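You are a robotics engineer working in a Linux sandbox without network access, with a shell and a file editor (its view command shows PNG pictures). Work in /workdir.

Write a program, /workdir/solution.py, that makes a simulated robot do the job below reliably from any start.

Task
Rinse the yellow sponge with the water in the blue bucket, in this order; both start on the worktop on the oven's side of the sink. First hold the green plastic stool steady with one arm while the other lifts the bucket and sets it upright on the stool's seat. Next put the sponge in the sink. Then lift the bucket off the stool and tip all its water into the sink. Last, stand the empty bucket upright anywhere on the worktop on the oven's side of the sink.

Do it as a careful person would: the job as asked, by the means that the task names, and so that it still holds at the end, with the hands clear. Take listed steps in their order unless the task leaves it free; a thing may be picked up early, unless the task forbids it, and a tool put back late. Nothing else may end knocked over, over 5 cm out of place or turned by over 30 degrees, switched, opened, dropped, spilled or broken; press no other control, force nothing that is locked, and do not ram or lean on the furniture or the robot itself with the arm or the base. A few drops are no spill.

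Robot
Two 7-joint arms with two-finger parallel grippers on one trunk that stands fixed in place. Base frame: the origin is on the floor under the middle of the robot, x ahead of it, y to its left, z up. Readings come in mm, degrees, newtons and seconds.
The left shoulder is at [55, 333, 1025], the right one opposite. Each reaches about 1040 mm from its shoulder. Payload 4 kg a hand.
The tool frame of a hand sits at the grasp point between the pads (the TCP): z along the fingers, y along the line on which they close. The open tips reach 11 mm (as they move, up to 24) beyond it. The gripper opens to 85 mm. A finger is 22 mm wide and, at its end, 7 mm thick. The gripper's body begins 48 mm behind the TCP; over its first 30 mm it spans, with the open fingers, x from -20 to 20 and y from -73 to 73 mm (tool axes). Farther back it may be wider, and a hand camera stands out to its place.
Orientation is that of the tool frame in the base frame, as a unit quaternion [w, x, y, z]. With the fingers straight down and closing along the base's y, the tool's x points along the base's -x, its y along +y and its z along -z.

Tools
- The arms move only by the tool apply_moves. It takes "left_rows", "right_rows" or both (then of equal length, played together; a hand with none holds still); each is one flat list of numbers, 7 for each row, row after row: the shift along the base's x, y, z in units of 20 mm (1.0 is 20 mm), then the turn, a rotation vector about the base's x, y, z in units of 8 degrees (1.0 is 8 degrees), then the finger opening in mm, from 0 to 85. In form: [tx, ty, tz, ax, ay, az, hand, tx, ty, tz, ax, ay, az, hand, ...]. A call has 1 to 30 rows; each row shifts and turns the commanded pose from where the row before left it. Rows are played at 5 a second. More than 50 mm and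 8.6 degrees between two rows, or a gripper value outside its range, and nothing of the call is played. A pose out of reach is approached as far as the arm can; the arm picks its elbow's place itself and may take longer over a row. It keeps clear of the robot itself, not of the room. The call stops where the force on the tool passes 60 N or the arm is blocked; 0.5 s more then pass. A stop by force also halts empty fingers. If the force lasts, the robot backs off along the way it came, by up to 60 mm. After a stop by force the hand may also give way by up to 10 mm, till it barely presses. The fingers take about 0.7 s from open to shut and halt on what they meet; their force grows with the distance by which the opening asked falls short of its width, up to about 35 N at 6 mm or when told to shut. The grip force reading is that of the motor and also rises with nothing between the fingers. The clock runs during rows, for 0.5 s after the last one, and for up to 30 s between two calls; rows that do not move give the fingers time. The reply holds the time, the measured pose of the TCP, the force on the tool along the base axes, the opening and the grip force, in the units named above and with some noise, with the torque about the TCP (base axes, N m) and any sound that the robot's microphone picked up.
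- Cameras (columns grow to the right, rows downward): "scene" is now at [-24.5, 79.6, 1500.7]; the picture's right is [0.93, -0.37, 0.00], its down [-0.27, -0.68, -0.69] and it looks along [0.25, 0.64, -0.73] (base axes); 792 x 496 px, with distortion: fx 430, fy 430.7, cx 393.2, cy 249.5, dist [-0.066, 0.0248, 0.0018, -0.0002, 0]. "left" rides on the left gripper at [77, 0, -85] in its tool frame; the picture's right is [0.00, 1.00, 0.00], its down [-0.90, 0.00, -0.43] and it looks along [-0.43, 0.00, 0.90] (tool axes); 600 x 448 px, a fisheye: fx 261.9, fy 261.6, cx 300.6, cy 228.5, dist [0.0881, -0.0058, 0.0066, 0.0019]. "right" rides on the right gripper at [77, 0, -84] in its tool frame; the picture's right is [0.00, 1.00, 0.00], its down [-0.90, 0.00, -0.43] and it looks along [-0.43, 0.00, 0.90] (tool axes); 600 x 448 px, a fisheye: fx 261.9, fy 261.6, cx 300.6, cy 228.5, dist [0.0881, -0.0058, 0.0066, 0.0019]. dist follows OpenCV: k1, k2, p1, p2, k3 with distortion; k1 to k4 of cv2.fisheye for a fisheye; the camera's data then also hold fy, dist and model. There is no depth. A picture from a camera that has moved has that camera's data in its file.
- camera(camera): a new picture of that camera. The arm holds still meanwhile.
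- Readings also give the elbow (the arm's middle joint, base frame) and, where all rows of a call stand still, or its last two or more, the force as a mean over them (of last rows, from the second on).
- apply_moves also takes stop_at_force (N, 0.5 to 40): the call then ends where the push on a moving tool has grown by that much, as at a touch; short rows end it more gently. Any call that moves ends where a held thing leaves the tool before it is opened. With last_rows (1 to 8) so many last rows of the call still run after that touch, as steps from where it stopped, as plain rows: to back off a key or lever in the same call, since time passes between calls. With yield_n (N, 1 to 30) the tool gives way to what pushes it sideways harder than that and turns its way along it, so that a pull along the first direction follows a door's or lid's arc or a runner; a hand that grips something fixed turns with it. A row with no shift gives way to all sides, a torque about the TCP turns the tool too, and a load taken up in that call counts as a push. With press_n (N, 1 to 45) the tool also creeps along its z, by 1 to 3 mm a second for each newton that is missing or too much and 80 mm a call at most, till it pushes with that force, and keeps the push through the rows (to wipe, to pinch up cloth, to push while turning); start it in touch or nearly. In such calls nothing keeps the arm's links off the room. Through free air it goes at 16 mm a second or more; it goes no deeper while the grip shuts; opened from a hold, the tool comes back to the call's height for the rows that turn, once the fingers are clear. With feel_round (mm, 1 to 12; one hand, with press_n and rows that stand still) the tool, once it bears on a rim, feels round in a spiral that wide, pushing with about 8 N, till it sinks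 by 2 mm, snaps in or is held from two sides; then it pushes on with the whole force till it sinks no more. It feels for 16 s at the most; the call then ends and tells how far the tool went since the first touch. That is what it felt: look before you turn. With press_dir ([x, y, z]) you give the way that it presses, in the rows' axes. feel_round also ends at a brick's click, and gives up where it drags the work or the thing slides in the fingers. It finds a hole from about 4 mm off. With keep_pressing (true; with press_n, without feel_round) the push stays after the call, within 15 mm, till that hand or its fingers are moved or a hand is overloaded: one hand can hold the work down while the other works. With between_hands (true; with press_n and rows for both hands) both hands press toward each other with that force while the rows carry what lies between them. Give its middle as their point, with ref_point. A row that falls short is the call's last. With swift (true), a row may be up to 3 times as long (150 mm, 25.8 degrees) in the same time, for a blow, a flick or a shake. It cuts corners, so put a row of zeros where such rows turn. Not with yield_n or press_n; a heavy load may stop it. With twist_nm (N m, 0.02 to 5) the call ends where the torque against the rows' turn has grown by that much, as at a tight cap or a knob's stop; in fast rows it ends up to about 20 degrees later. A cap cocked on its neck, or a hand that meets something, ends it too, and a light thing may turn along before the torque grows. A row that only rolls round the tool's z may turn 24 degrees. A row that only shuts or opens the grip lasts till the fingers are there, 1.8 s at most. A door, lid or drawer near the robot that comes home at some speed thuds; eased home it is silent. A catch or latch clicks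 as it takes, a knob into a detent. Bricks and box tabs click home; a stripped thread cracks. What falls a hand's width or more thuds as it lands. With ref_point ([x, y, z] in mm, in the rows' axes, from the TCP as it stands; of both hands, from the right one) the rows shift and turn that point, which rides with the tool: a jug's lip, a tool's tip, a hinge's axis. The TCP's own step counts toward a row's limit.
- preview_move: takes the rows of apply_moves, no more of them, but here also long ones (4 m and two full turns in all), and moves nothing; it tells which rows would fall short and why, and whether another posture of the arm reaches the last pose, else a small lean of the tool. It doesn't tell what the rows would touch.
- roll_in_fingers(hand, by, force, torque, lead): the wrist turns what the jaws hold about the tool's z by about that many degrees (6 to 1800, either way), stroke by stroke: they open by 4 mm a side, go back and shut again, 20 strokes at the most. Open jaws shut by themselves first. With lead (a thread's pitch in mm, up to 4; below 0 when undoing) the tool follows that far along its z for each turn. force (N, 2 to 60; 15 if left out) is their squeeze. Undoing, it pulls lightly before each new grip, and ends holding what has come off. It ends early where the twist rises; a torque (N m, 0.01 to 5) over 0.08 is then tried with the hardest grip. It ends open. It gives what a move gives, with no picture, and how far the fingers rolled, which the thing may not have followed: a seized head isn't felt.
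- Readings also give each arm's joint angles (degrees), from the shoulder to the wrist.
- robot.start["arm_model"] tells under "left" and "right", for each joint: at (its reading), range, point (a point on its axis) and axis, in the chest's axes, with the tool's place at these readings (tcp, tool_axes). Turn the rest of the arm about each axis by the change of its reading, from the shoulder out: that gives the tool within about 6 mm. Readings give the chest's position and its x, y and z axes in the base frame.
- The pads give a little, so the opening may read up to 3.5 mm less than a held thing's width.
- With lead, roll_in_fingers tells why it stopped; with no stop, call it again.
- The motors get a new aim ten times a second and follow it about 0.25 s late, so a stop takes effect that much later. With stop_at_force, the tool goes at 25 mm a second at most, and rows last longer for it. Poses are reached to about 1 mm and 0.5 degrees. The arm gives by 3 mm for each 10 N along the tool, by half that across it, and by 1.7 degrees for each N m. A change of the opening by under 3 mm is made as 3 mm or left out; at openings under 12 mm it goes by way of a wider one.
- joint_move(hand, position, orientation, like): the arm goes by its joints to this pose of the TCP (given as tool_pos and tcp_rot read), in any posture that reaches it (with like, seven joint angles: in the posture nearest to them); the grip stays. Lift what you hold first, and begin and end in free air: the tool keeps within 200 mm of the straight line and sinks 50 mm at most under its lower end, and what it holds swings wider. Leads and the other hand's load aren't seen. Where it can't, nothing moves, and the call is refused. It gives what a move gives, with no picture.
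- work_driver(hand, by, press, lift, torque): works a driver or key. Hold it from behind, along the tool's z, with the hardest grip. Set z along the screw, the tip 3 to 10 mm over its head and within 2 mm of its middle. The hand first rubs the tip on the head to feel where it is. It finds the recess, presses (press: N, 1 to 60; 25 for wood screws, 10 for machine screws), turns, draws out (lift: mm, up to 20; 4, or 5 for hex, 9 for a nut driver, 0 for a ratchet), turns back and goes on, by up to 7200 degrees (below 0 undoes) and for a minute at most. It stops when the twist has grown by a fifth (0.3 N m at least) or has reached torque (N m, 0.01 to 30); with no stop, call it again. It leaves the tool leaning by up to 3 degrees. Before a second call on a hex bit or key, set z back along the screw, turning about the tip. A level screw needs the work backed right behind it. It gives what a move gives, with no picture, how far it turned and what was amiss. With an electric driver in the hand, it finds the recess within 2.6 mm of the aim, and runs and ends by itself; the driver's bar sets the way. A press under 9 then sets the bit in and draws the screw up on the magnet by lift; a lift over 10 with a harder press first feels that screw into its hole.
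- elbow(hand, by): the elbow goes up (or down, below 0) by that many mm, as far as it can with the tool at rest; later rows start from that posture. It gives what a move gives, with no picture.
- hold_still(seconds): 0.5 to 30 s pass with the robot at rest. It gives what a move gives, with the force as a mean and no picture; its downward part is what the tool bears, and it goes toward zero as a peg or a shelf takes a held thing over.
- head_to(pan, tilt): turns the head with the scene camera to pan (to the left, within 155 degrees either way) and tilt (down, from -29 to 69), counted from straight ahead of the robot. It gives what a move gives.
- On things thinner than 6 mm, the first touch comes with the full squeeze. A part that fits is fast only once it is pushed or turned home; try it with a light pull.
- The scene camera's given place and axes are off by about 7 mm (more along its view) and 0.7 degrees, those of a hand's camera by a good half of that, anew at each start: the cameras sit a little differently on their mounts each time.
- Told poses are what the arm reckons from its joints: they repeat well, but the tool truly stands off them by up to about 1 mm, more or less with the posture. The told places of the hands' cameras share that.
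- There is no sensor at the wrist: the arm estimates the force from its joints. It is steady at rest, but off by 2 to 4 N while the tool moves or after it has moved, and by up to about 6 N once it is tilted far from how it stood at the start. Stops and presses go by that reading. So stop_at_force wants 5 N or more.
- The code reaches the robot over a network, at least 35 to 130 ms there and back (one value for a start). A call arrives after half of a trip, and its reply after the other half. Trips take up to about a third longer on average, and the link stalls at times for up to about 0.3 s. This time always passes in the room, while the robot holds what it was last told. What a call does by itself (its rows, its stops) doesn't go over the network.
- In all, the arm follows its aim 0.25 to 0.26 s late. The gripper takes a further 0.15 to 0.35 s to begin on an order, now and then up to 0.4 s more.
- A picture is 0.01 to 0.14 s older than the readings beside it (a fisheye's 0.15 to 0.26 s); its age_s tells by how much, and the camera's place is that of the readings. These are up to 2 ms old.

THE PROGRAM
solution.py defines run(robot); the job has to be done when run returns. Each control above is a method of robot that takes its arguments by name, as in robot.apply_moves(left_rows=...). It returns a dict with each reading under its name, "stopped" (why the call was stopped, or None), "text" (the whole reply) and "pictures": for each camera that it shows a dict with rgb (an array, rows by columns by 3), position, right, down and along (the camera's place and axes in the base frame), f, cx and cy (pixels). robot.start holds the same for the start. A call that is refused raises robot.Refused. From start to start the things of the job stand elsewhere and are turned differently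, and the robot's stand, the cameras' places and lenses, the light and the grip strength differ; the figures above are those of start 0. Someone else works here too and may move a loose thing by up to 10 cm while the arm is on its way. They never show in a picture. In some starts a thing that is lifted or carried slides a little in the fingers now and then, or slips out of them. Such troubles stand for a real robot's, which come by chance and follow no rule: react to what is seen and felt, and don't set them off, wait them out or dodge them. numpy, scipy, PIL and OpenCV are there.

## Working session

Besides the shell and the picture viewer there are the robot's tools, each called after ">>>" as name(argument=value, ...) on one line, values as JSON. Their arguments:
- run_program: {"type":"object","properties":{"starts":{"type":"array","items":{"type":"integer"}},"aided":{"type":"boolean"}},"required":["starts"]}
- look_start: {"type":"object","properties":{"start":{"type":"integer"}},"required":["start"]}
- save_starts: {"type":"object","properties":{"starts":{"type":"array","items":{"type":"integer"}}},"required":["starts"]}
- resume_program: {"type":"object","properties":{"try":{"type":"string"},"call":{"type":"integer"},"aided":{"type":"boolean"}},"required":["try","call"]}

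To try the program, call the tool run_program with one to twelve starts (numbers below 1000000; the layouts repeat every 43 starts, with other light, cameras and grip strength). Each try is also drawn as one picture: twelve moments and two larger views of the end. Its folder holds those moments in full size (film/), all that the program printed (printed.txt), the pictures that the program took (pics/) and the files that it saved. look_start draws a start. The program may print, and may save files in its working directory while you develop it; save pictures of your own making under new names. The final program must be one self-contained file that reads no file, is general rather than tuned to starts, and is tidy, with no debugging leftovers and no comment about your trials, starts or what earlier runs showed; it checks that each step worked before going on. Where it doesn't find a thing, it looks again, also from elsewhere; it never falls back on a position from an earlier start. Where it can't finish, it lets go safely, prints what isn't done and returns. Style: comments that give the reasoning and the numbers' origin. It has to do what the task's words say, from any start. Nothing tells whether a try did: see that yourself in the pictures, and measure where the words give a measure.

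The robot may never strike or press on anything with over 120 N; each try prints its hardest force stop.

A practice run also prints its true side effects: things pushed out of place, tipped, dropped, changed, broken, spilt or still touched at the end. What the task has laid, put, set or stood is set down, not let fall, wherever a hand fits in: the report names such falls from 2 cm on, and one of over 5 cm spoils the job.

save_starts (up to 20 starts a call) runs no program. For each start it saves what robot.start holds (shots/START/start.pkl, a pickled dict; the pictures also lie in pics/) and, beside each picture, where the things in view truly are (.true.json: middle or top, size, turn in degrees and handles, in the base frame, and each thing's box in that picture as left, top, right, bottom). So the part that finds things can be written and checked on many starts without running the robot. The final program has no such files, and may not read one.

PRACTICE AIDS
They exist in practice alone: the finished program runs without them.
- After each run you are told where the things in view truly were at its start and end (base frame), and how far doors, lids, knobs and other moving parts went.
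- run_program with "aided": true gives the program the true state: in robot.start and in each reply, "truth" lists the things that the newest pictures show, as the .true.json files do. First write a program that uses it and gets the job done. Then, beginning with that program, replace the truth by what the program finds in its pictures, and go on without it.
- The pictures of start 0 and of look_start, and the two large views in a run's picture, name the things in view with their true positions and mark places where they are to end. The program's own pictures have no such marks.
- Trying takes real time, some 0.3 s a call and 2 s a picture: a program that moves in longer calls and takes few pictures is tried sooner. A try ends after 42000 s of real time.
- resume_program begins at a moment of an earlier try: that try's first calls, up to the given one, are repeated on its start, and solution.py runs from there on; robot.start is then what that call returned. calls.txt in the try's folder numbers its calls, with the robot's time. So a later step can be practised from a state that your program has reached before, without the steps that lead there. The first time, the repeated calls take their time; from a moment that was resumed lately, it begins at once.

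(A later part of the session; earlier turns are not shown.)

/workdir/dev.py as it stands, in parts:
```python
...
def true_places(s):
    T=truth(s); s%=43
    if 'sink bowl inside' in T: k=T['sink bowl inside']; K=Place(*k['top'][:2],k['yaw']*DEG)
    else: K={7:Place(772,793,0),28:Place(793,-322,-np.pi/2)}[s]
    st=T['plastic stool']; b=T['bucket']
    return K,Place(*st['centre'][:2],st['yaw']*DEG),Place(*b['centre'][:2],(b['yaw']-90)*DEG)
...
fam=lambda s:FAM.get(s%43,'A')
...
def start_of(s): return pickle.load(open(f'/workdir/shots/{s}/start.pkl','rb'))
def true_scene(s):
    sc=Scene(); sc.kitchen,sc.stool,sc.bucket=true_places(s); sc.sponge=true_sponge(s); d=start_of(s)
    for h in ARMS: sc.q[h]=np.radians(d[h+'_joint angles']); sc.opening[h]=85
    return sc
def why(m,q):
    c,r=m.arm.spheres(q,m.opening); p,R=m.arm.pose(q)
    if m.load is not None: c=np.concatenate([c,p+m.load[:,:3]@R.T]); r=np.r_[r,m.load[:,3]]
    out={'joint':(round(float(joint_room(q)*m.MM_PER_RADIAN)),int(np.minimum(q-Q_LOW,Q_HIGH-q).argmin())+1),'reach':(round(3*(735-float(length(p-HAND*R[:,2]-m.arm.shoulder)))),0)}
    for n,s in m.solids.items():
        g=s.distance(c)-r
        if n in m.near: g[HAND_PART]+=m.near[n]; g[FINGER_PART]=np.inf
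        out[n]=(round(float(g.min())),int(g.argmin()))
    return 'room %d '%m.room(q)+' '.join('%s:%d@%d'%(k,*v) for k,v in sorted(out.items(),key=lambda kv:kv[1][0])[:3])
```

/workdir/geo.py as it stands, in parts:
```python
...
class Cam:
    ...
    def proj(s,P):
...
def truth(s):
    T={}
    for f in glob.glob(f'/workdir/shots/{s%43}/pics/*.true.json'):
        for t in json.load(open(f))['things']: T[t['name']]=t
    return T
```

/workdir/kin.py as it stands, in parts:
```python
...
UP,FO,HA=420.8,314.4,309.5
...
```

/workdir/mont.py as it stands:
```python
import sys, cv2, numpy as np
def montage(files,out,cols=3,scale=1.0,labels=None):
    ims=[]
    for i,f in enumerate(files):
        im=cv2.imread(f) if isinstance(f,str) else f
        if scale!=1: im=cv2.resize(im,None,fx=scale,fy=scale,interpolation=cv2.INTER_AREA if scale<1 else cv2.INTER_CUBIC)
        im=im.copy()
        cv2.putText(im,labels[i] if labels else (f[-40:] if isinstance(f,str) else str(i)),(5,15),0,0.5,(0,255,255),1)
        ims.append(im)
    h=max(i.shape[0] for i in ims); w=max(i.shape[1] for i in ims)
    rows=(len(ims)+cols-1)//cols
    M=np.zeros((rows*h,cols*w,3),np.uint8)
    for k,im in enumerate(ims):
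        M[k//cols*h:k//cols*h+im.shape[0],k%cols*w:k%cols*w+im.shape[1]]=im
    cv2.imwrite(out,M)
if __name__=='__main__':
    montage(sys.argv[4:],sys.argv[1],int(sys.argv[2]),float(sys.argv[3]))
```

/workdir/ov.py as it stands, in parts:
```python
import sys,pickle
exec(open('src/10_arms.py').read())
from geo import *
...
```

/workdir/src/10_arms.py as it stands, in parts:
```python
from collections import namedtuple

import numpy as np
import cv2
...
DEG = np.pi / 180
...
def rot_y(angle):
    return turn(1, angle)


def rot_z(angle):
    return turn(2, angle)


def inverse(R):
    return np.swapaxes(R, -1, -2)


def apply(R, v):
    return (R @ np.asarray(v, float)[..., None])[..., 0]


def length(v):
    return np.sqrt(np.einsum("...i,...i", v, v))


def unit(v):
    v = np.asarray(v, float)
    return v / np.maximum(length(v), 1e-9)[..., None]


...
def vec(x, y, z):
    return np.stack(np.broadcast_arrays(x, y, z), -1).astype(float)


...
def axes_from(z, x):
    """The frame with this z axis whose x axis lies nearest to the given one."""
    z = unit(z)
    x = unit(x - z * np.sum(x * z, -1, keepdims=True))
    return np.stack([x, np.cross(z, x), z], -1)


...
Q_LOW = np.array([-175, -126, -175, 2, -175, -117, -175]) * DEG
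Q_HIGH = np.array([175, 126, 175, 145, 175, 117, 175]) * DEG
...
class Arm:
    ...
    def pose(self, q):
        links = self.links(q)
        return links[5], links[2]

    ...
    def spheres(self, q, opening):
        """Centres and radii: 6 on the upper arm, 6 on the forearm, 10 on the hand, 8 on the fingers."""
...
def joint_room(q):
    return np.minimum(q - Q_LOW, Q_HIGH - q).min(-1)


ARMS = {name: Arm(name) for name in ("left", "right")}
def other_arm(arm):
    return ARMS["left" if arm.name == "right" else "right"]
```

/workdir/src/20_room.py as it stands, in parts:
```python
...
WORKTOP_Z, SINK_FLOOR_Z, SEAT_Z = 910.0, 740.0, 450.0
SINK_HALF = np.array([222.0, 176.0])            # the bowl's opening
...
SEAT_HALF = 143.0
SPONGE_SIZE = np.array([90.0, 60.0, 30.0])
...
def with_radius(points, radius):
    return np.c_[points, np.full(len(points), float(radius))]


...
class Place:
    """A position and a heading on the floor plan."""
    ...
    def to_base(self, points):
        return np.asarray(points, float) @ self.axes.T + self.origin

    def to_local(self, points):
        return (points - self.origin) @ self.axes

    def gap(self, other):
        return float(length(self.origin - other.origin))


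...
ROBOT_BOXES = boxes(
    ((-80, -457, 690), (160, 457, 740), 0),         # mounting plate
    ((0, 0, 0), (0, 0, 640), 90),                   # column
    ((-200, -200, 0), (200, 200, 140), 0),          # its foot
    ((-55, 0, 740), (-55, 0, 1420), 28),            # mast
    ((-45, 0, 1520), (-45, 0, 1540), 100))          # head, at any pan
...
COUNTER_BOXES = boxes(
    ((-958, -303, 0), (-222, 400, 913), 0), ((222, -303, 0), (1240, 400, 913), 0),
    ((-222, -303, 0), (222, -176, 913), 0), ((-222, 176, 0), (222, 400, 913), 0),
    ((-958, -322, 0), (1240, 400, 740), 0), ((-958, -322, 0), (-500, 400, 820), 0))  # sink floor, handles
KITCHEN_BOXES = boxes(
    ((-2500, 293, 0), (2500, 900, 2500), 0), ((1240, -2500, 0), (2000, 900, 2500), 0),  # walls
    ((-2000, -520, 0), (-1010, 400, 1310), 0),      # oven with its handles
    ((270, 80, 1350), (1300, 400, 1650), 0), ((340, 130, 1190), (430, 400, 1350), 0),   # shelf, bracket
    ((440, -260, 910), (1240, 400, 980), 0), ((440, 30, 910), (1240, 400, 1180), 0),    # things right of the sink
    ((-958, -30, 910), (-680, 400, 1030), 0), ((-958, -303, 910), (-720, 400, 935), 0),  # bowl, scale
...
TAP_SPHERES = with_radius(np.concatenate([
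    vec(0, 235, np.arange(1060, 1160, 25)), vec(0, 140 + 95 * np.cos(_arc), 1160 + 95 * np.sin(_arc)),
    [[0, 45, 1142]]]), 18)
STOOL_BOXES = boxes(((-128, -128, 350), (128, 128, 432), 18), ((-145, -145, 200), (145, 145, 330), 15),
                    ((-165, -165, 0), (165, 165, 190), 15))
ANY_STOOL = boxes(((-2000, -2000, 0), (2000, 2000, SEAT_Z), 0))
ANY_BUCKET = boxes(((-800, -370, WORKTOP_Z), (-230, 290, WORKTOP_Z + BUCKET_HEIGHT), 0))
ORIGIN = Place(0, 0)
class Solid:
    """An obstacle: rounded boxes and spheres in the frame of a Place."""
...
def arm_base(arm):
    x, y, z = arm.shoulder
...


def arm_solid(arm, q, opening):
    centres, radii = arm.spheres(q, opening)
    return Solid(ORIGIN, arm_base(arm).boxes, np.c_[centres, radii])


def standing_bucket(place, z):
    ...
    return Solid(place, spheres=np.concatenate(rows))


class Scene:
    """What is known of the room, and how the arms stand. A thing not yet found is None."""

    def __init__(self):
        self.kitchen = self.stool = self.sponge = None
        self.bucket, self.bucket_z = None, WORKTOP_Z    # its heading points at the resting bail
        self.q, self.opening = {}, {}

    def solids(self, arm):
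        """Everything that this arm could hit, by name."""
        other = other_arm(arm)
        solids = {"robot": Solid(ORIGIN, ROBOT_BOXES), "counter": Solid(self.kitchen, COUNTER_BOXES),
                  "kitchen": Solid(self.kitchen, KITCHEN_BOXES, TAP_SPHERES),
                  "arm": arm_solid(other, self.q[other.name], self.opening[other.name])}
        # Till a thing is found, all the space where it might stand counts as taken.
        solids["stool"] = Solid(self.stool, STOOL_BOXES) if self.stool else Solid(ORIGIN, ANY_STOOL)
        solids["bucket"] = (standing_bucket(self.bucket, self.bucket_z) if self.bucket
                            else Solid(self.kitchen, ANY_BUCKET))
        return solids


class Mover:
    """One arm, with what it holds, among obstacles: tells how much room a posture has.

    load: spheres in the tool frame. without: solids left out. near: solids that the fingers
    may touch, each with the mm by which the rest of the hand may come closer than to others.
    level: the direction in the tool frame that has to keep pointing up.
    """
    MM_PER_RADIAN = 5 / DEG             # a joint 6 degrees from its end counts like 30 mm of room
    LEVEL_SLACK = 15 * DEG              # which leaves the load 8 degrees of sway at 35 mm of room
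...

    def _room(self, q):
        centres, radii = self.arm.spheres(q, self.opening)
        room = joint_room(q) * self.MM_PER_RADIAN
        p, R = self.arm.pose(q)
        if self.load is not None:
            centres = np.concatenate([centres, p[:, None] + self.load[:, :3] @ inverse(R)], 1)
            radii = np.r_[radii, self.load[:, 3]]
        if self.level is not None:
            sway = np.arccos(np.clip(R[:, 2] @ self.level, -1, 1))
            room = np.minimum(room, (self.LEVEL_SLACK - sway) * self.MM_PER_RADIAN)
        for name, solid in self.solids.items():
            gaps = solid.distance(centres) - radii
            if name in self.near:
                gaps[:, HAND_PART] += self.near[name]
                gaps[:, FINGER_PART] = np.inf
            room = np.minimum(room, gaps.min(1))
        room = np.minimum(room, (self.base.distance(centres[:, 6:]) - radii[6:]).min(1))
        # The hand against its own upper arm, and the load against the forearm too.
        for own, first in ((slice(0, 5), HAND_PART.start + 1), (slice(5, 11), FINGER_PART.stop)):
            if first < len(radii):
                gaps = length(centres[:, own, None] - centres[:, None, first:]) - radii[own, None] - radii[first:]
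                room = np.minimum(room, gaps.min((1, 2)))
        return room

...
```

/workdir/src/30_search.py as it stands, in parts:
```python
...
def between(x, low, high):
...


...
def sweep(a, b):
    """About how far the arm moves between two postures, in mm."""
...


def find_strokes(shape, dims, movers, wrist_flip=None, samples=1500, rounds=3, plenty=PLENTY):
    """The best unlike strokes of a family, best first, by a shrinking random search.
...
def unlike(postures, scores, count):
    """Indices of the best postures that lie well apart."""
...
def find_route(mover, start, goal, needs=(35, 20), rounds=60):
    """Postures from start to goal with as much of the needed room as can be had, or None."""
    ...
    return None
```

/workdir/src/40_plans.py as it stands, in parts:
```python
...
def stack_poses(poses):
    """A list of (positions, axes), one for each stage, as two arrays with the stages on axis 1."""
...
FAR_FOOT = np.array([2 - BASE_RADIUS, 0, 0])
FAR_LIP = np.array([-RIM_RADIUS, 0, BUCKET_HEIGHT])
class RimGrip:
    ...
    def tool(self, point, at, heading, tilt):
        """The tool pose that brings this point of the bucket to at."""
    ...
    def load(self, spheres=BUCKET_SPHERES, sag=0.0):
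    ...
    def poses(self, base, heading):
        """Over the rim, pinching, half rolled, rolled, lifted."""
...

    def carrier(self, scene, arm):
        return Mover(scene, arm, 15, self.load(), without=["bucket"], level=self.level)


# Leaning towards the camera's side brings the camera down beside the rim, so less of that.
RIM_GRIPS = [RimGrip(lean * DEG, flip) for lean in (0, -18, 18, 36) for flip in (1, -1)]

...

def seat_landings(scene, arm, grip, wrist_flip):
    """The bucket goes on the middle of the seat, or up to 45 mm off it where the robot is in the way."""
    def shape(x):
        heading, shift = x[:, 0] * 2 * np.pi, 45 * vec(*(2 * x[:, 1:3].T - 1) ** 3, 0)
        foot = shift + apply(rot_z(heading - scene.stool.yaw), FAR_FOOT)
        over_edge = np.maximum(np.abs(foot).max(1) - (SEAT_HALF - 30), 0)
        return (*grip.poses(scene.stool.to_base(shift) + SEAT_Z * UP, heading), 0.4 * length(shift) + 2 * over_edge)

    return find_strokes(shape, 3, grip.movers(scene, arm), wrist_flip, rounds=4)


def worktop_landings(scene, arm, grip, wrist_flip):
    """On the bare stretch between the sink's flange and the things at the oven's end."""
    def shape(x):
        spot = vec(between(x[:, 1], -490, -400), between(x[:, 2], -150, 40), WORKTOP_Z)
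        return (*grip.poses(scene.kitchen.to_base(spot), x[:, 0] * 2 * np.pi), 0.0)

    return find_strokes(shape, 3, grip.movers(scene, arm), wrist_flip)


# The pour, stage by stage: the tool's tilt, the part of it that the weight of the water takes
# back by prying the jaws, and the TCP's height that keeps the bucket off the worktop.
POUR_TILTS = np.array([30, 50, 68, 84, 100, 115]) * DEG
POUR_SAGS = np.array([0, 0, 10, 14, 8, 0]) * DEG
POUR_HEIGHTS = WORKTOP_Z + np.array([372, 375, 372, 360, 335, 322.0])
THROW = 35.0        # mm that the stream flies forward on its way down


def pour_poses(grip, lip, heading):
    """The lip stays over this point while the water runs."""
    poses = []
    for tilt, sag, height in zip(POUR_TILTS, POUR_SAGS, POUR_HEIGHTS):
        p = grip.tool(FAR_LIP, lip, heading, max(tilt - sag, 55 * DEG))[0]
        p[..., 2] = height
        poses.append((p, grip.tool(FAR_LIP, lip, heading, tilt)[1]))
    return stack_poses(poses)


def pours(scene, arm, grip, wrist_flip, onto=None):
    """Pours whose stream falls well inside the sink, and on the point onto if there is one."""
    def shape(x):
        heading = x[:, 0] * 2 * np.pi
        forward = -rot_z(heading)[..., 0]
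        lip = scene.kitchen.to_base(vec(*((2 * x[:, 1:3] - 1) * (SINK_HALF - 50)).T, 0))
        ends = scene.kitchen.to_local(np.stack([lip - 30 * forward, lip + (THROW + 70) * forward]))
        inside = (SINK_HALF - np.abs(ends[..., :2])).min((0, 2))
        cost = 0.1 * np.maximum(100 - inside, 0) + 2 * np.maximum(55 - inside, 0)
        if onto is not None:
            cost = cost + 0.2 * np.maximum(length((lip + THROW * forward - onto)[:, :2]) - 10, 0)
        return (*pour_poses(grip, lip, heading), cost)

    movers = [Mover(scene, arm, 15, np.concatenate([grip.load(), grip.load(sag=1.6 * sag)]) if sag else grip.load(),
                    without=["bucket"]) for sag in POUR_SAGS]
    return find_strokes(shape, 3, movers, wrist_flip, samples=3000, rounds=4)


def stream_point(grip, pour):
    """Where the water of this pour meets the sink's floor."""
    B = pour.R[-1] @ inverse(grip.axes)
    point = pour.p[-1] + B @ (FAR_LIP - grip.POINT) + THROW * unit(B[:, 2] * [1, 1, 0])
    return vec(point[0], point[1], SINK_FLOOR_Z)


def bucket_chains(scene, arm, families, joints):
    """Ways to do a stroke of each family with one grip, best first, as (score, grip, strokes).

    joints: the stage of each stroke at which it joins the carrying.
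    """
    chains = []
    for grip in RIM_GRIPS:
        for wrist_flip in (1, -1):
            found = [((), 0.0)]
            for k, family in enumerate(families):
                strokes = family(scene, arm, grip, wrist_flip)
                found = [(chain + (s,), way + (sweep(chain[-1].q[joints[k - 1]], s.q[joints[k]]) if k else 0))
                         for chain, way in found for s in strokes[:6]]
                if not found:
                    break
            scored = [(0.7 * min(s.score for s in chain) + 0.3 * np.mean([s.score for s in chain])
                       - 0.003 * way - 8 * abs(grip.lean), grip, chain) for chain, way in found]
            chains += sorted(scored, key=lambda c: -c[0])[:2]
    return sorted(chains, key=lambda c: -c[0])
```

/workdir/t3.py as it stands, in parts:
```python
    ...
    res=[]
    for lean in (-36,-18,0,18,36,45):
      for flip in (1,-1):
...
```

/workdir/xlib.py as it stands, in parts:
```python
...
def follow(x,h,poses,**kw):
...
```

```bash
cd /workdir; python3 - <<'E'
s=open('src/40_plans.py').read()
a=s.index('# The pour, stage by stage'); b=s.index('def stream_point')
s=s[:a]+'''# The pour, stage by stage: the tool's tilt, the part of it that the weight of the water takes
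# back by prying the jaws, and the TCP's height that keeps the bucket 25 mm off the worktop.
POUR_TILTS = np.array([30, 48, 64, 78, 92, 106]) * DEG
POUR_SAGS = np.array([0, 0, 8, 13, 11, 0]) * DEG
POUR_HEIGHTS = WORKTOP_Z + np.array([352, 360, 358, 350, 328, 310.0])
POUR_DRY = np.array([1, 0.5, 0, 0, 0, 0])     # how far a stage may hang back: no water runs yet
THROW = 35.0        # mm that the stream flies forward on its way down


def pours(scene, arm, grip, wrist_flip, onto=None):
    """Pours whose stream falls well inside the sink, and on the point onto if there is one.

    The lip stays over one point while the water runs; the bucket may swing round it to spare reach.
    """
    def shape(x):
        lip = scene.kitchen.to_base(vec(*((2 * x[:, 1:3] - 1) * (SINK_HALF - 45)).T, 0))[:, None]
        swing = between(x[:, 3:4], -80, 80) * DEG
        heading = x[:, :1] * 2 * np.pi + swing * np.linspace(-0.6, 0.4, len(POUR_TILTS))
        back = unit((arm.shoulder - lip) * [1, 1, 0]) * (200 * x[:, 4:5] * POUR_DRY)[..., None]
        p = grip.tool(FAR_LIP, lip + back, heading, POUR_TILTS - POUR_SAGS)[0]
        p[..., 2] = POUR_HEIGHTS
        forward = -rot_z(heading[:, POUR_DRY == 0])[..., 0]
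        ends = scene.kitchen.to_local(np.stack([lip - 25 * forward, lip + (THROW + 60) * forward]))
        inside = (SINK_HALF - np.abs(ends[..., :2])).min((0, 2, 3))
        cost = 0.1 * np.maximum(100 - inside, 0) + 2 * np.maximum(50 - inside, 0) + 3 * np.abs(swing[:, 0])
        if onto is not None:
            cost = cost + 0.2 * np.maximum(length((lip[:, 0] + THROW * forward[:, 1] - onto)[:, :2]) - 10, 0)
        return p, grip.tool(FAR_LIP, lip, heading, POUR_TILTS)[1], cost

    movers = [Mover(scene, arm, 15, np.concatenate([grip.load(), grip.load(sag=1.6 * sag)]) if sag else grip.load(),
                    without=["bucket"]) for sag in POUR_SAGS]
    return find_strokes(shape, 5, movers, wrist_flip, samples=3000, rounds=5)


'''+s[b:]
s=s.replace('(0, -18, 18, 36)','(0, -18, 18, 33, 45)')
open('src/40_plans.py','w').write(s)
s=open('src/20_room.py').read()
s=s.replace('''            centres = np.concatenate([centres, p[:, None] + self.load[:, :3] @ inverse(R)], 1)
''','''            # Heights are known much better than places, so a load may pass 15 mm lower.
            centres = np.concatenate([centres, p[:, None] + self.load[:, :3] @ inverse(R) + 15 * UP], 1)
''')
open('src/20_room.py','w').write(s)
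E
sed -i 's/p+m.load\[:,:3\]@R.T\]/p+m.load[:,:3]@R.T+15*UP]/' dev.py; sed -i 's/(-36,-18,0,18,36,45)/(-18,0,18,33,45)/' t3.py
export OMP_NUM_THREADS=1; python3 t3.py 7 11 9 | grep -v '^      '; (python3 t2.py 11 33 29 20 24 35 2 4 28 30 41 > /tmp/a.txt &  python3 t2.py 1 5 8 13 15 21 27 31 37 >/tmp/b.txt; wait); cat /tmp/a.txt /tmp/b.txt
```

```text
7 [(35, 33, 1, 1), (35, 45, 1, 1), (33, 45, 1, -1), (26, 33, 1, -1), (24, 18, 1, 1), (23, -18, -1, -1), (20, 45, -1, 1), (19, 45, -1, -1), (13, 33, -1, 1), (12, 33, -1, -1), (10, -18, 1, -1), (8, -18, 1, 1), (7, -18, -1, 1), (3, 18, -1, 1)]
   (33, 1, 1) pour dir (K) 109 [-144.  -63.]
   (45, 1, 1) pour dir (K) 90 [-138.  -50.]
11 [(34, 45, 1, 1), (24, 33, 1, 1), (22, 45, 1, -1), (15, 33, 1, -1), (14, 45, -1, -1), (13, 45, -1, 1), (9, 33, -1, 1), (7, 33, -1, -1)]
   (45, 1, 1) pour dir (K) 107 [-143.  -63.]
   (33, 1, 1) pour dir (K) 115 [-142.  -71.]
9 [(35, 45, 1, 1), (33, 45, 1, -1), (33, 45, -1, 1), (31, 33, 1, 1), (29, 33, 1, -1), (20, 45, -1, -1), (16, 18, 1, -1), (15, -18, -1, -1), (14, 33, -1, -1), (13, 33, -1, 1), (11, 18, 1, 1), (8, 18, -1, 1), (5, -18, 1, -1), (-2, -18, 1, 1), (-7, 18, -1, -1), (-19, -18, -1, 1)]
   (45, 1, 1) pour dir (K) 102 [-146.  -54.]
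   (45, 1, -1) pour dir (K) 130 [ 15. -64.]
11 A leg [36, 34, 34, 32] 0.3s | 32 4.3s [34 lean 18 rooms 40 40 sc 39 39 route 4 0.1s] off 0 | 16 7.9s [24 lean 45 rooms 40 40 40 sc 34 34 39 routes 4 2 0.1s] [-144.  -63.] 
33 A leg [36, 35, 32, 31] 0.2s | 32 4.5s [32 lean -18 rooms 40 40 sc 39 39 route 4 0.1s] off 0 | 30 12.0s [25 lean 45 rooms 40 40 40 sc 38 35 39 routes 4 2 0.1s] [ 18. -63.] 
29 E leg [30, 30, 29, 28] 0.2s | 8 1.1s [-1 lean 45 rooms 13 40 sc 1 38 route 5 0.1s] off 0 | 16 14.7s [27 lean 33 rooms 40 40 40 sc 38 38 39 routes 2 2 0.0s] [-67. -62.] 
20 D leg [33, 31, 31, 29] 0.2s | 32 3.2s [30 lean 33 rooms 40 40 sc 38 38 route 3 0.1s] off 1 | 14 5.9s [25 lean 45 rooms 40 40 40 sc 39 34 39 routes 5 2 0.1s] [-143.  -67.] 
24 D leg [33, 33, 32, 31] 0.2s | 32 3.8s [30 lean 33 rooms 40 40 sc 38 39 route 6 0.2s] off 0 | 14 7.0s [9 lean 33 rooms 39 23 40 sc 27 16 39 routes 4 3 0.2s] [-118.  -72.] 
35 D leg [34, 32, 31, 30] 0.2s | 32 3.6s [30 lean 33 rooms 40 40 sc 39 38 route 5 0.1s] off 0 | 20 8.8s [22 lean 45 rooms 40 39 40 sc 37 33 39 routes 3 4 0.2s] [-150.  -66.] 
2 C press [40, 40, 40, 40] 1.0s | 32 4.0s [16 lean 18 rooms 40 39 sc 29 22 route 4 0.1s] off 34 | 32 13.2s [28 lean 18 rooms 38 40 40 sc 37 35 38 routes 3 2 0.1s] [-87. -92.] 
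4 C leg [33, 32, 31, 26] 0.2s | 0 1.9s 
28 C press [40, 40, 40, 40] 1.2s | 0 0.2s 
30 C leg [12, 11, 2, 1] 0.2s | 0 2.0s 
41 C leg [20, 20, 15, 12] 0.2s | 8 3.7s [-11 lean -18 rooms 40 3 sc 37 -13 route 5 0.2s] off 37 | 14 7.5s [-2 lean 18 rooms 2 36 18 sc 1 30 17 routes 5 2 0.2s] [-99. -96.] 
1 B press [40, 40, 40, 40] 0.9s | 28 4.1s [-1 lean 18 rooms 40 22 sc 39 0 route 6 0.1s] off 47 | 32 16.2s [16 lean -18 rooms 23 40 40 sc 23 35 38 routes 4 3 0.2s] [-57. -66.] 
5 B press [0, 0, 0, 0] 0.9s | 2 3.8s [-32 lean 18 rooms 31 1 sc -29 -11 route 6 0.1s] off 29 | 0 4.1s 
8 B press [] 0.5s | 16 2.1s [12 lean 33 rooms 40 36 sc 37 16 route 6 0.1s] off 46 | 32 15.0s [24 lean 33 rooms 38 38 40 sc 38 36 39 routes 6 4 0.3s] [ 65. -56.] 
13 B press [] 0.4s | 16 2.3s [31 lean 33 rooms 40 40 sc 38 39 route 6 0.1s] off 0 | 30 16.0s [26 lean 18 rooms 40 40 40 sc 37 36 38 routes 4 3 0.2s] [-76. -82.] 
15 B press [8, 8, 8, 8] 0.9s | 16 2.4s [24 lean 33 rooms 40 39 sc 38 31 route 5 0.1s] off 18 | 16 14.7s [28 lean 33 rooms 39 39 40 sc 38 38 39 routes 5 2 0.1s] [-72. -59.] 
21 B press [29, 29, 28, 28] 0.9s | 32 3.8s [-10 lean 33 rooms 40 11 sc 37 -7 route 5 0.2s] off 42 | 32 14.6s [7 lean -18 rooms 11 40 40 sc 11 36 38 routes 4 4 0.2s] [-66. -61.] 
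27 B press [16, 15, 15, 14] 0.9s | 0 3.6s 
31 B press [11, 10, 10, 11] 0.8s | 32 4.1s [24 lean -18 rooms 40 40 sc 38 28 route 4 0.1s] off 27 | 32 13.8s [29 lean 18 rooms 40 40 40 sc 37 36 38 routes 3 2 0.1s] [-88. -74.] 
37 B press [35, 34, 34, 32] 0.9s | 14 3.9s [-6 lean 18 rooms 40 12 sc 30 -3 route None 1.2s] [-6 lean 18 rooms 40 12 sc 34 -3 route 4 1.2s] off 33 | 16 9.7s [5 lean 18 rooms 11 40 40 sc 11 36 39 routes 6 2 0.1s] [-70. -85.] 
```

```bash
cd /workdir; python3 - <<'E'
s=open('src/20_room.py').read()
a=s.index('class Scene:'); b=s.index('class Mover:')
s=s[:a]+'''@dataclass
class Scene:
    """What is known of the room, and how the arms stand. A thing not yet found is None."""
    q: dict
    opening: dict
    kitchen: Place = None
    stool: Place = None
    sponge: Place = None        # its heading runs along its length
    bucket: Place = None        # its heading points at the resting bail
    bucket_z: float = WORKTOP_Z
    reserved: np.ndarray = None     # spheres round space that is to be kept free

    def with_arm(self, arm, q, opening=85):
        """A copy in which the arm stands otherwise, or with q None is out of the way."""
        return replace(self, q={**self.q, arm.name: q}, opening={**self.opening, arm.name: opening})

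    def solids(self, arm):
        """Everything that this arm could hit, by name."""
        other = other_arm(arm)
        solids = {"robot": Solid(ORIGIN, ROBOT_BOXES), "counter": Solid(self.kitchen, COUNTER_BOXES),
                  "kitchen": Solid(self.kitchen, KITCHEN_BOXES, TAP_SPHERES),
                  "arm": arm_solid(other, self.q[other.name], self.opening[other.name])}
        # Till a thing is found, all the space where it might stand counts as taken.
        solids["stool"] = Solid(self.stool, STOOL_BOXES) if self.stool else Solid(ORIGIN, ANY_STOOL)
        solids["bucket"] = (standing_bucket(self.bucket, self.bucket_z) if self.bucket
                            else Solid(self.kitchen, ANY_BUCKET))
        if self.reserved is not None:
            solids["reserved"] = Solid(ORIGIN, spheres=self.reserved)
        return solids


'''+s[b:]
s=s.replace('''def arm_solid(arm, q, opening):
''','''def arm_solid(arm, q, opening):
    if q is None:
        return arm_base(arm)
''')
s=s.replace('''    def _room(self, q):
        centres, radii = self.arm.spheres(q, self.opening)
        room = joint_room(q) * self.MM_PER_RADIAN
        p, R = self.arm.pose(q)
        if self.load is not None:
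            # Heights are known much better than places, so a load may pass 15 mm lower.
            centres = np.concatenate([centres, p[:, None] + self.load[:, :3] @ inverse(R) + 15 * UP], 1)
            radii = np.r_[radii, self.load[:, 3]]
        if self.level is not None:
            sway = np.arccos(np.clip(R[:, 2] @ self.level, -1, 1))
''','''    def spheres(self, q):
        centres, radii = self.arm.spheres(q, self.opening)
        if self.load is None:
            return centres, radii
        # Heights are known much better than places, so a load may pass 15 mm lower.
        p, R = self.arm.pose(q)
        load = p[..., None, :] + self.load[:, :3] @ inverse(R) + 15 * UP
        return np.concatenate([centres, load], -2), np.r_[radii, self.load[:, 3]]

    def swept(self, path):
        """Spheres round the space that the arm and its load take at these postures."""
        centres, radii = self.spheres(np.array(path))
        return np.c_[centres.reshape(-1, 3), np.tile(radii, len(path))]

    def _room(self, q):
        centres, radii = self.spheres(q)
        room = joint_room(q) * self.MM_PER_RADIAN
        if self.level is not None:
            sway = np.arccos(np.clip(self.arm.pose(q)[1][:, 2] @ self.level, -1, 1))
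''')
open('src/20_room.py','w').write(s)
s=open('src/10_arms.py').read()
s=s.replace('from collections import namedtuple\n','from collections import namedtuple\nfrom dataclasses import dataclass, replace\n')
open('src/10_arms.py','w').write(s)

s=open('src/40_plans.py').read()
a=s.index('def seat_landings'); b=s.index('def worktop_landings')
s=s[:a]+'''def seat_landings(scene, arm, grip, wrist_flip):
    """The bucket goes on the middle of the seat, or up to 70 mm off it where the robot is in the way."""
    def shape(x):
        heading = x[:, 0] * 2 * np.pi
        shift = apply(rot_z(x[:, 1] * 2 * np.pi), vec(70 * x[:, 2] ** 2, 0, 0))
        foot = shift + apply(rot_z(heading - scene.stool.yaw), FAR_FOOT)
        cost = 0.25 * length(shift) + 0.3 * np.maximum(np.abs(foot).max(1) - (SEAT_HALF - 25), 0)
        return (*grip.poses(scene.stool.to_base(shift) + SEAT_Z * UP, heading), cost)

    return find_strokes(shape, 3, grip.movers(scene, arm), wrist_flip, rounds=4)


'''+s[b:]
s=s.replace('''    def carrier(self, scene, arm):''','''    def standing(self, p, R):
        """Where the bucket stands upright if the tool is at this pose; the heading points at the pinch."""
        B = R @ inverse(self.axes)
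        return Place(*(p - B @ self.POINT)[:2], np.arctan2(B[1, 0], B[0, 0]))

    def carrier(self, scene, arm):''')
a=s.index('def bucket_chains')
s=s[:a]+'''Chain = namedtuple("Chain", "score arm grip strokes")


def bucket_chains(scene, arm, families, joins, good=28):
    """Ways to do a stroke of each family with one grip, best first.

    joins: the stage of each stroke at which it joins the carrying. The search ends early once
    a few chains score as good.
    """
    chains = []
    for grip in RIM_GRIPS:
        for wrist_flip in (1, -1):
            found = [((), 0.0)]
            for k, family in enumerate(families):
                strokes = family(scene, arm, grip, wrist_flip)[:6]
                found = [(chain + (s,), way + (sweep(chain[-1].q[joins[k - 1]], s.q[joins[k]]) if k else 0))
                         for chain, way in found for s in strokes]
                if not found:
                    break
            scored = [Chain(0.7 * min(s.score for s in chain) + 0.3 * np.mean([s.score for s in chain])
                            - 0.003 * way - 6 * abs(grip.lean), arm, grip, chain) for chain, way in found]
            chains += best_first(scored)[:3]
        if sum(chain.score > good for chain in chains) >= 4:
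            break
    return best_first(chains)


def best_first(options):
    return sorted(options, key=lambda option: -option.score)


def nearest_arms(point):
    return sorted(ARMS.values(), key=lambda arm: length(arm.shoulder - point))


def carry_routes(scene, chain, joins):
    """The routes from each stroke of the chain to the next, or None."""
    mover, routes = chain.grip.carrier(scene, chain.arm), []
    stops = [stroke.q[join] for stroke, join in zip(chain.strokes, joins)]
    for start, goal in zip(stops, stops[1:]):
        routes.append(find_route(mover, start, goal))
        if routes[-1] is None:
            return None
    return routes


TO_STOOL = [bucket_lifts, seat_landings], [-1, -1]
Hold = namedtuple("Hold", "score arm stroke pressing chain")


def stool_holds(scene):
    """Ways to hold the stool that leave the other arm a way to bring the bucket, best first.

    A grip on a leg holds it in all directions, so it counts for more than a press on the seat.
    """
    holds = []
    for carrier in nearest_arms(scene.bucket.origin + WORKTOP_Z * UP):
        holder = other_arm(carrier)
        alone = scene.with_arm(holder, None).with_arm(carrier, None)
        for chain in bucket_chains(alone, carrier, *TO_STOOL)[:6]:
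            landing = chain.strokes[1]
            kept_free = replace(alone, bucket=chain.grip.standing(landing.p[1], landing.R[1]), bucket_z=SEAT_Z,
                                reserved=chain.grip.carrier(alone, carrier).swept(landing.q[1:]))
            for family, bonus in ((leg_grips, 25), (seat_presses, 0)):
                for stroke in family(kept_free, holder)[:2]:
                    holding = alone.with_arm(holder, stroke.q[-1])
                    if carry_routes(holding, chain, TO_STOOL[1]):
                        score = min(stroke.score, 25) + bonus * min(stroke.room / 15, 1) + 0.5 * chain.score
                        holds.append(Hold(score, holder, stroke, family is seat_presses, chain))
                if holds and best_first(holds)[0].score > 55:
                    return best_first(holds)
    return best_first(holds)


def pour_chains(scene, onto=None):
    """Ways to lift the bucket, pour and stand it on the worktop, for either arm, best first."""
    chains = []
    for arm in nearest_arms(scene.bucket.origin + scene.kitchen.origin / 2 - scene.bucket.origin / 2):
        families = [bucket_lifts, lambda *args: pours(*args, onto), worktop_landings]
        chains += bucket_chains(scene.with_arm(other_arm(arm), None), arm, families, POUR_JOINS, good=22)
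        if chains and best_first(chains)[0].score > 15:
            break
    return best_first(chains)


POUR_JOINS = [-1, 0, -1]

# --- The sponge --------------------------------------------------------------
TOOL_DOWN = np.diag([-1.0, 1.0, -1.0])


class SpongeGrip:
    """A grip across the sponge's width, the hand leaning towards one of its ends.

    inset: how far from the middle, towards the wrist, the fingers take it. The lowest edge of
    the fingertips, which reach 21 mm past the TCP and are 22 mm wide, stays 5 mm over the top.
    """

    def __init__(self, lean, inset):
        self.lean, self.inset = lean, inset
        self.axes = TOOL_DOWN @ rot_y(lean)
        self.point = vec(inset * np.sign(lean), 0, 5 + 21 * np.cos(lean) + 11 * np.abs(np.sin(lean)))

    def tool(self, base, heading, tilt=0.0):
        """The tool pose for the sponge on base; a tilt stands it on one end and the hand more upright."""
        S = rot_z(heading) @ rot_y(-tilt * np.sign(self.lean))
        raised = base + SPONGE_SIZE[0] / 2 * np.sin(np.asarray(tilt))[..., None] * UP
        return raised + apply(S, self.point), S @ self.axes

    def load(self):
        corners = np.array([[x, y, 15] for x in (-30, 0, 30) for y in (-14, 14)])
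        return with_radius((corners - self.point) @ self.axes, 20)


def sponge_picks(scene, arm):
    """A soft sponge turns into line between the jaws, so these may come up to 20 degrees askew."""
    def shape(x):
        skew, lean = 20 * DEG * (2 * x[:, 1] - 1) ** 3, between(x[:, 2], -50, 72) * DEG
        grip = SpongeGrip(lean, 22 * x[:, 3] ** 2)
        along = scene.sponge.yaw + (x[:, 0] < 0.5) * np.pi
        p, R = grip.tool(scene.sponge.origin + WORKTOP_Z * UP, along)
        R = rot_z(skew) @ R
        cost = 40 * np.abs(skew) + 10 * lean ** 2 + 0.2 * grip.inset
        return (*stack_poses([(p + 70 * UP - 25 * R[..., 2], R), (p, R), (p + 70 * UP, R)]), cost)

    free, close = Mover(scene, arm, 85), Mover(scene, arm, 85, near={"counter": 22})
    return find_strokes(shape, 4, [free, close, free], samples=6000, rounds=5)


def grip_of_pick(scene, pick):
    p, R = pick.p[1], pick.R[1]
    return SpongeGrip(np.arctan2(-R[2, 0], -R[2, 2]) * -1, length((p - scene.sponge.origin)[:2]))


def sponge_landings(scene, arm, grip, low, high, aim, wrist_flip=None):
    """Strokes that lay the sponge between two corners in the kitchen's frame, close to aim."""
    def shape(x):
        base = scene.kitchen.to_base(between(np.c_[x[:, :2], x[:, 0]], low, high))
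        tilt = min(abs(grip.lean), 25 * DEG) * x[:, 3] ** 2
        p, R = grip.tool(base, x[:, 2] * 2 * np.pi, tilt)
        rise = WORKTOP_Z + 60 - low[2]
        cost = 0.15 * np.maximum(length((base - aim)[:, :2]) - 10, 0) + 25 * tilt
        return (*stack_poses([(p + rise * UP, R), (p + rise / 2 * UP, R), (p, R)]), cost)

    free, close = Mover(scene, arm, 75, grip.load()), Mover(scene, arm, 75, near={"counter": 12})
    return find_strokes(shape, 4, [free, free, close], wrist_flip, samples=4000, rounds=4)


# --- Looking, and making way -------------------------------------------------
CAMERA_PLACE = np.array([77.0, 0, -85])     # in the tool frame


def viewpoints(scene, arm, target, distances, lowest, headings=(-np.pi, np.pi), ahead=None):
    """Postures in which the hand's camera has the target in the part of its picture free of fingers.

    That part lies about 14 degrees off the tool's z. lowest: the least elevation of the camera.
    ahead: the posture that is to follow.
    """
    def shape(x):
        heading, elevation = between(x[:, 0], *headings), between(x[:, 1], lowest, 88 * DEG)
        out = vec(np.cos(heading) * np.cos(elevation), np.sin(heading) * np.cos(elevation), np.sin(elevation))
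        R = axes_from(-out, UP) @ rot_z(x[:, 2] * 2 * np.pi) @ rot_y(between(x[:, 4], 0, 22) * DEG)
        p = target + out * between(x[:, 3:4], *distances) - apply(R, CAMERA_PLACE)
        return p[:, None], R[:, None], 8 * (np.pi / 2 - elevation)

    strokes = find_strokes(shape, 5, [Mover(scene, arm, 85)], samples=4000, rounds=1, plenty=60)
    now = scene.q[arm.name]
    detour = lambda q: sweep(q, now) + (0 if ahead is None else sweep(q, ahead))
    return [s.q[0] for s in sorted(strokes, key=lambda s: 0.006 * detour(s.q[0]) - s.score)]


def resting_postures(scene, arm):
    """Postures with plenty of room all round, those nearest to the present one first."""
    now, mover = scene.q[arm.name], Mover(scene, arm, scene.opening[arm.name])
    spread = RANDOM.uniform(0.1, 1.5, (4000, 1)) * [1, 0.6, 0.6, 0.6, 0.3, 0.6, 0.2]
    q = np.clip(now + RANDOM.normal(size=spread.shape) * spread, Q_LOW + 15 * DEG, Q_HIGH - 15 * DEG)
    score = np.minimum(mover.room(q), 70) - 0.008 * sweep(q, now)
    return list(q[unlike(q, score, 6)])
'''
s=s.replace("np.arctan2(-R[2, 0], -R[2, 2]) * -1","np.arctan2(R[2, 0], -R[2, 2])")
open('src/40_plans.py','w').write(s)
s=open('dev.py').read()
s=s.replace("sc=Scene(); ","sc=Scene({},{}); ")
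s=s.replace('''    c,r=m.arm.spheres(q,m.opening); p,R=m.arm.pose(q)
    if m.load is not None: c=np.concatenate([c,p+m.load[:,:3]@R.T+15*UP]); r=np.r_[r,m.load[:,3]]
''','''    c,r=m.spheres(q); p,R=m.arm.pose(q)
''')
open('dev.py','w').write(s)
E
cat > t2.py <<'E'
from dev import *
import sys
for s in map(int,sys.argv[1:]):
    sc=true_scene(s); t=time.time()
    H=stool_holds(sc)
    if not H: print(s,fam(s),'NO HOLD %.0fs'%(time.time()-t)); continue
    h=H[0]; c=h.chain; a,b=c.strokes; g=c.grip
    P=g.standing(b.p[1],b.R[1]); P=Place(*P.origin[:2],sc.bucket.yaw+P.yaw-g.standing(a.p[1],a.R[1]).yaw)
    print(s,fam(s),h.arm.name,'press' if h.pressing else 'leg','%d room %d | lean %d rooms %d %d sc %d %d off %d %.0fs'%(h.score,h.stroke.room,g.lean/DEG,a.room,b.room,a.score,b.score,P.gap(sc.stool),time.time()-t),end=' | '); t=time.time()
    sc.bucket,sc.bucket_z=P,SEAT_Z; aim=sc.kitchen.origin
    for c in pour_chains(sc)[:4]:
        r=carry_routes(sc.with_arm(other_arm(c.arm),None),c,POUR_JOINS)
        if r: aim=stream_point(c.grip,c.strokes[1]); print(c.arm.name,'%d lean %d'%(c.score,c.grip.lean/DEG),[round(k.room) for k in c.strokes],[round(k.score) for k in c.strokes],'%.0fs'%(time.time()-t),sc.kitchen.to_local(aim)[:2],end=' | '); break
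    else: print('NO POUR',end=' | ')
    if sc.sponge:
      for arm in nearest_arms(sc.sponge.origin):
        al=sc.with_arm(other_arm(arm),None); Pk=sponge_picks(al,arm)
        if Pk:
            g=grip_of_pick(sc,Pk[0]); L=sponge_landings(al,arm,g,vec(-160,-115,740),vec(160,115,740),aim)
            print(arm.name,'pick %d sc %d lean %d ins %d'%(Pk[0].room,Pk[0].score,g.lean/DEG,g.inset),'land',L and '%d sc %d miss %d'%(L[0].room,L[0].score,length((L[0].p[-1]-aim)[:2])),end=' '); break
      else: print('NO PICK',end='')
    print(flush=True)
E
export OMP_NUM_THREADS=1; (python3 t2.py 3 7 11 29 20 24 42 2 4 28 30 41 > /tmp/a.txt 2>&1 &  python3 t2.py 1 5 8 13 15 21 27 31 37 >/tmp/b.txt 2>&1; wait); cat /tmp/a.txt /tmp/b.txt
```

```text
3 A right leg 66 room 36 | lean -18 rooms 40 40 sc 38 38 off 0 1s | left 22 lean 18 [40, 39, 40] [37, 30, 40] 5s [-149.  -66.] | left pick 40 sc 39 lean 0 ins 0 land 40 sc 37 miss 20 
7 A right leg 66 room 34 | lean -18 rooms 40 40 sc 37 38 off 0 2s | left 27 lean 45 [40, 40, 40] [38, 36, 40] 8s [-100.  -56.] | left pick 0 sc -11 lean 25 ins 13 land 40 sc 36 miss 3 
11 A right leg 66 room 35 | lean -18 rooms 40 40 sc 37 39 off 0 1s | left 22 lean 45 [40, 36, 40] [39, 30, 40] 7s [-47. -70.] | left pick 40 sc 39 lean 4 ins 0 land [] 
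29 E left leg 50 room 32 | lean 45 rooms 13 40 sc 2 38 off 0 26s | right 28 lean 33 [40, 40, 40] [38, 38, 40] 9s [-67. -65.] | right pick 40 sc 33 lean -37 ins 0 land 40 sc 39 miss 8 
20 D right leg 65 room 33 | lean 33 rooms 40 40 sc 39 38 off 0 3s | left 24 lean 45 [40, 40, 40] [39, 33, 40] 7s [-148.  -63.] | left pick 28 sc 27 lean 10 ins 0 land 1 sc -7 miss 50 
24 D right leg 65 room 33 | lean 33 rooms 40 40 sc 39 39 off 0 3s | left 16 lean 33 [40, 28, 40] [37, 22, 40] 7s [-134.  -73.] | left pick 40 sc 38 lean -20 ins 0 land [] 
42 D right leg 63 room 34 | lean 18 rooms 38 40 sc 34 30 off 27 4s | left 9 lean 45 [40, 19, 40] [39, 13, 40] 8s [-122.  -88.] | NO PICK
2 C left press 36 room 40 | lean 33 rooms 40 39 sc 32 30 off 35 18s | right 25 lean 18 [40, 40, 40] [39, 32, 39] 5s [  63. -108.] | right pick 40 sc 37 lean 27 ins 1 land 39 sc 34 miss 39 
4 C left leg 45 room 32 | lean 33 rooms 40 7 sc 38 -8 off 56 22s | right 5 lean 33 [9, 40, 40] [8, 34, 40] 7s [ 55. -92.] | NO PICK
28 C NO HOLD 2s
30 C NO HOLD 2s
41 C left leg 38 room 19 | lean 18 rooms 40 0 sc 38 -9 off 36 29s | right -2 lean 18 [0, 40, 29] [-3, 34, 28] 7s [-110. -111.] | right pick 40 sc 30 lean 54 ins 0 land 40 sc 23 miss 56 
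1 B right press 31 room 40 | lean 18 rooms 40 27 sc 37 13 off 52 18s | left 21 lean 18 [29, 40, 40] [28, 34, 40] 13s [-80. -83.] | left pick 0 sc -10 lean 38 ins 20 land 40 sc 37 miss 22 
5 B right press -10 room 2 | lean 45 rooms 39 0 sc 38 -17 off 60 17s | left 0 lean 18 [18, 40, 40] [0, 34, 39] 8s [-96. -68.] | left pick 30 sc 23 lean -25 ins 22 land 40 sc 39 miss 16 
8 B NO HOLD 7s
13 B NO HOLD 6s
15 B right press 18 room 7 | lean 33 rooms 40 40 sc 38 34 off 20 13s | left 28 lean 33 [40, 40, 40] [39, 36, 39] 8s [-92. -44.] | left pick 40 sc 20 lean 54 ins 0 land 40 sc 36 miss 5 
21 B right press 29 room 28 | lean 33 rooms 40 36 sc 39 16 off 67 21s | left 28 lean -18 [37, 40, 40] [36, 35, 38] 4s [-71. -70.] | NO PICK
27 B right press 5 room 16 | lean -18 rooms 10 5 sc 7 -8 off 47 18s | left 3 lean -18 [6, 40, 40] [6, 36, 38] 8s [-69. -66.] | left pick 40 sc 38 lean 21 ins 0 land 40 sc 39 miss 8 
31 B right press 22 room 11 | lean 18 rooms 40 40 sc 37 32 off 27 15s | left 28 lean -18 [40, 40, 40] [39, 36, 38] 3s [-67. -61.] | left pick 40 sc 32 lean -35 ins 12 land 40 sc 38 miss 17 
37 B right press 28 room 34 | lean 18 rooms 39 22 sc 35 8 off 52 18s | left 17 lean 18 [24, 40, 40] [23, 36, 40] 13s [-76. -78.] | left pick 33 sc 12 lean 46 ins 0 land 40 sc 35 miss 7 
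```

```bash
cd /workdir; cat > t4.py <<'E'
from dev import *
from geo import Cam
from mont import montage
ims=[];lab=[]
for s in (42,7,1,4,28,30,21,5,31):
    d=start_of(s); K,_,_=true_places(s); t=truth(s)['sponge']; print(s,[K.to_local(np.array(c)) for c in t['corners']])
    best=None
    for n,p in d['pictures'].items():
        c=Cam(p); P=np.array(t['centre'])
        tj=json.load(open(f'shots/{s}/pics/000_{n}.true.json'))
        if any(x['name']=='sponge' for x in tj['things']):
            u=c.proj(P)[0].round().astype(int); im=np.pad(c.rgb[:,:,::-1],((60,60),(70,70),(0,0)))[u[1]:u[1]+120,u[0]:u[0]+140]
            if im.shape[:2]==(120,140): ims.append(im); lab.append(f'{s} {n}')
montage(ims,'v/a.png',4,2.5,lab)
E
python3 t4.py
```

```text
42 [array([-453.,  228.,  913.]), array([-446.,  288.,  913.]), array([-536.,  297.,  939.]), array([-542.,  238.,  913.])]
7 [array([-605.,  196.,  913.]), array([-522.,  230.,  913.]), array([-544.,  286.,  913.]), array([-627.,  252.,  927.])]
1 [array([-434.,  204.,  927.]), array([-402.,  254.,  913.]), array([-478.,  302.,  913.]), array([-510.,  252.,  913.])]
4 [array([-483.,   76.,  913.]), array([-400.,  108.,  927.]), array([-421.,  164.,  913.]), array([-505.,  132.,  913.])]
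28 [array([-304.,  166.,  927.]), array([-244.,  173.,  913.]), array([-254.,  262.,  913.]), array([-314.,  255.,  913.])]
30 [array([-629.,  182.,  939.]), array([-595.,  232.,  913.]), array([-670.,  282.,  913.]), array([-703.,  232.,  927.])]
21 [array([-653.,  169.,  913.]), array([-569.,  201.,  913.]), array([-590.,  257.,  927.]), array([-673.,  225.,  939.])]
5 [array([-377.,  190.,  913.]), array([-327.,  223.,  913.]), array([-375.,  298.,  939.]), array([-425.,  265.,  913.])]
31 [array([-467.,  183.,  927.]), array([-412.,  205.,  913.]), array([-445.,  289.,  913.]), array([-501.,  266.,  913.])]
```

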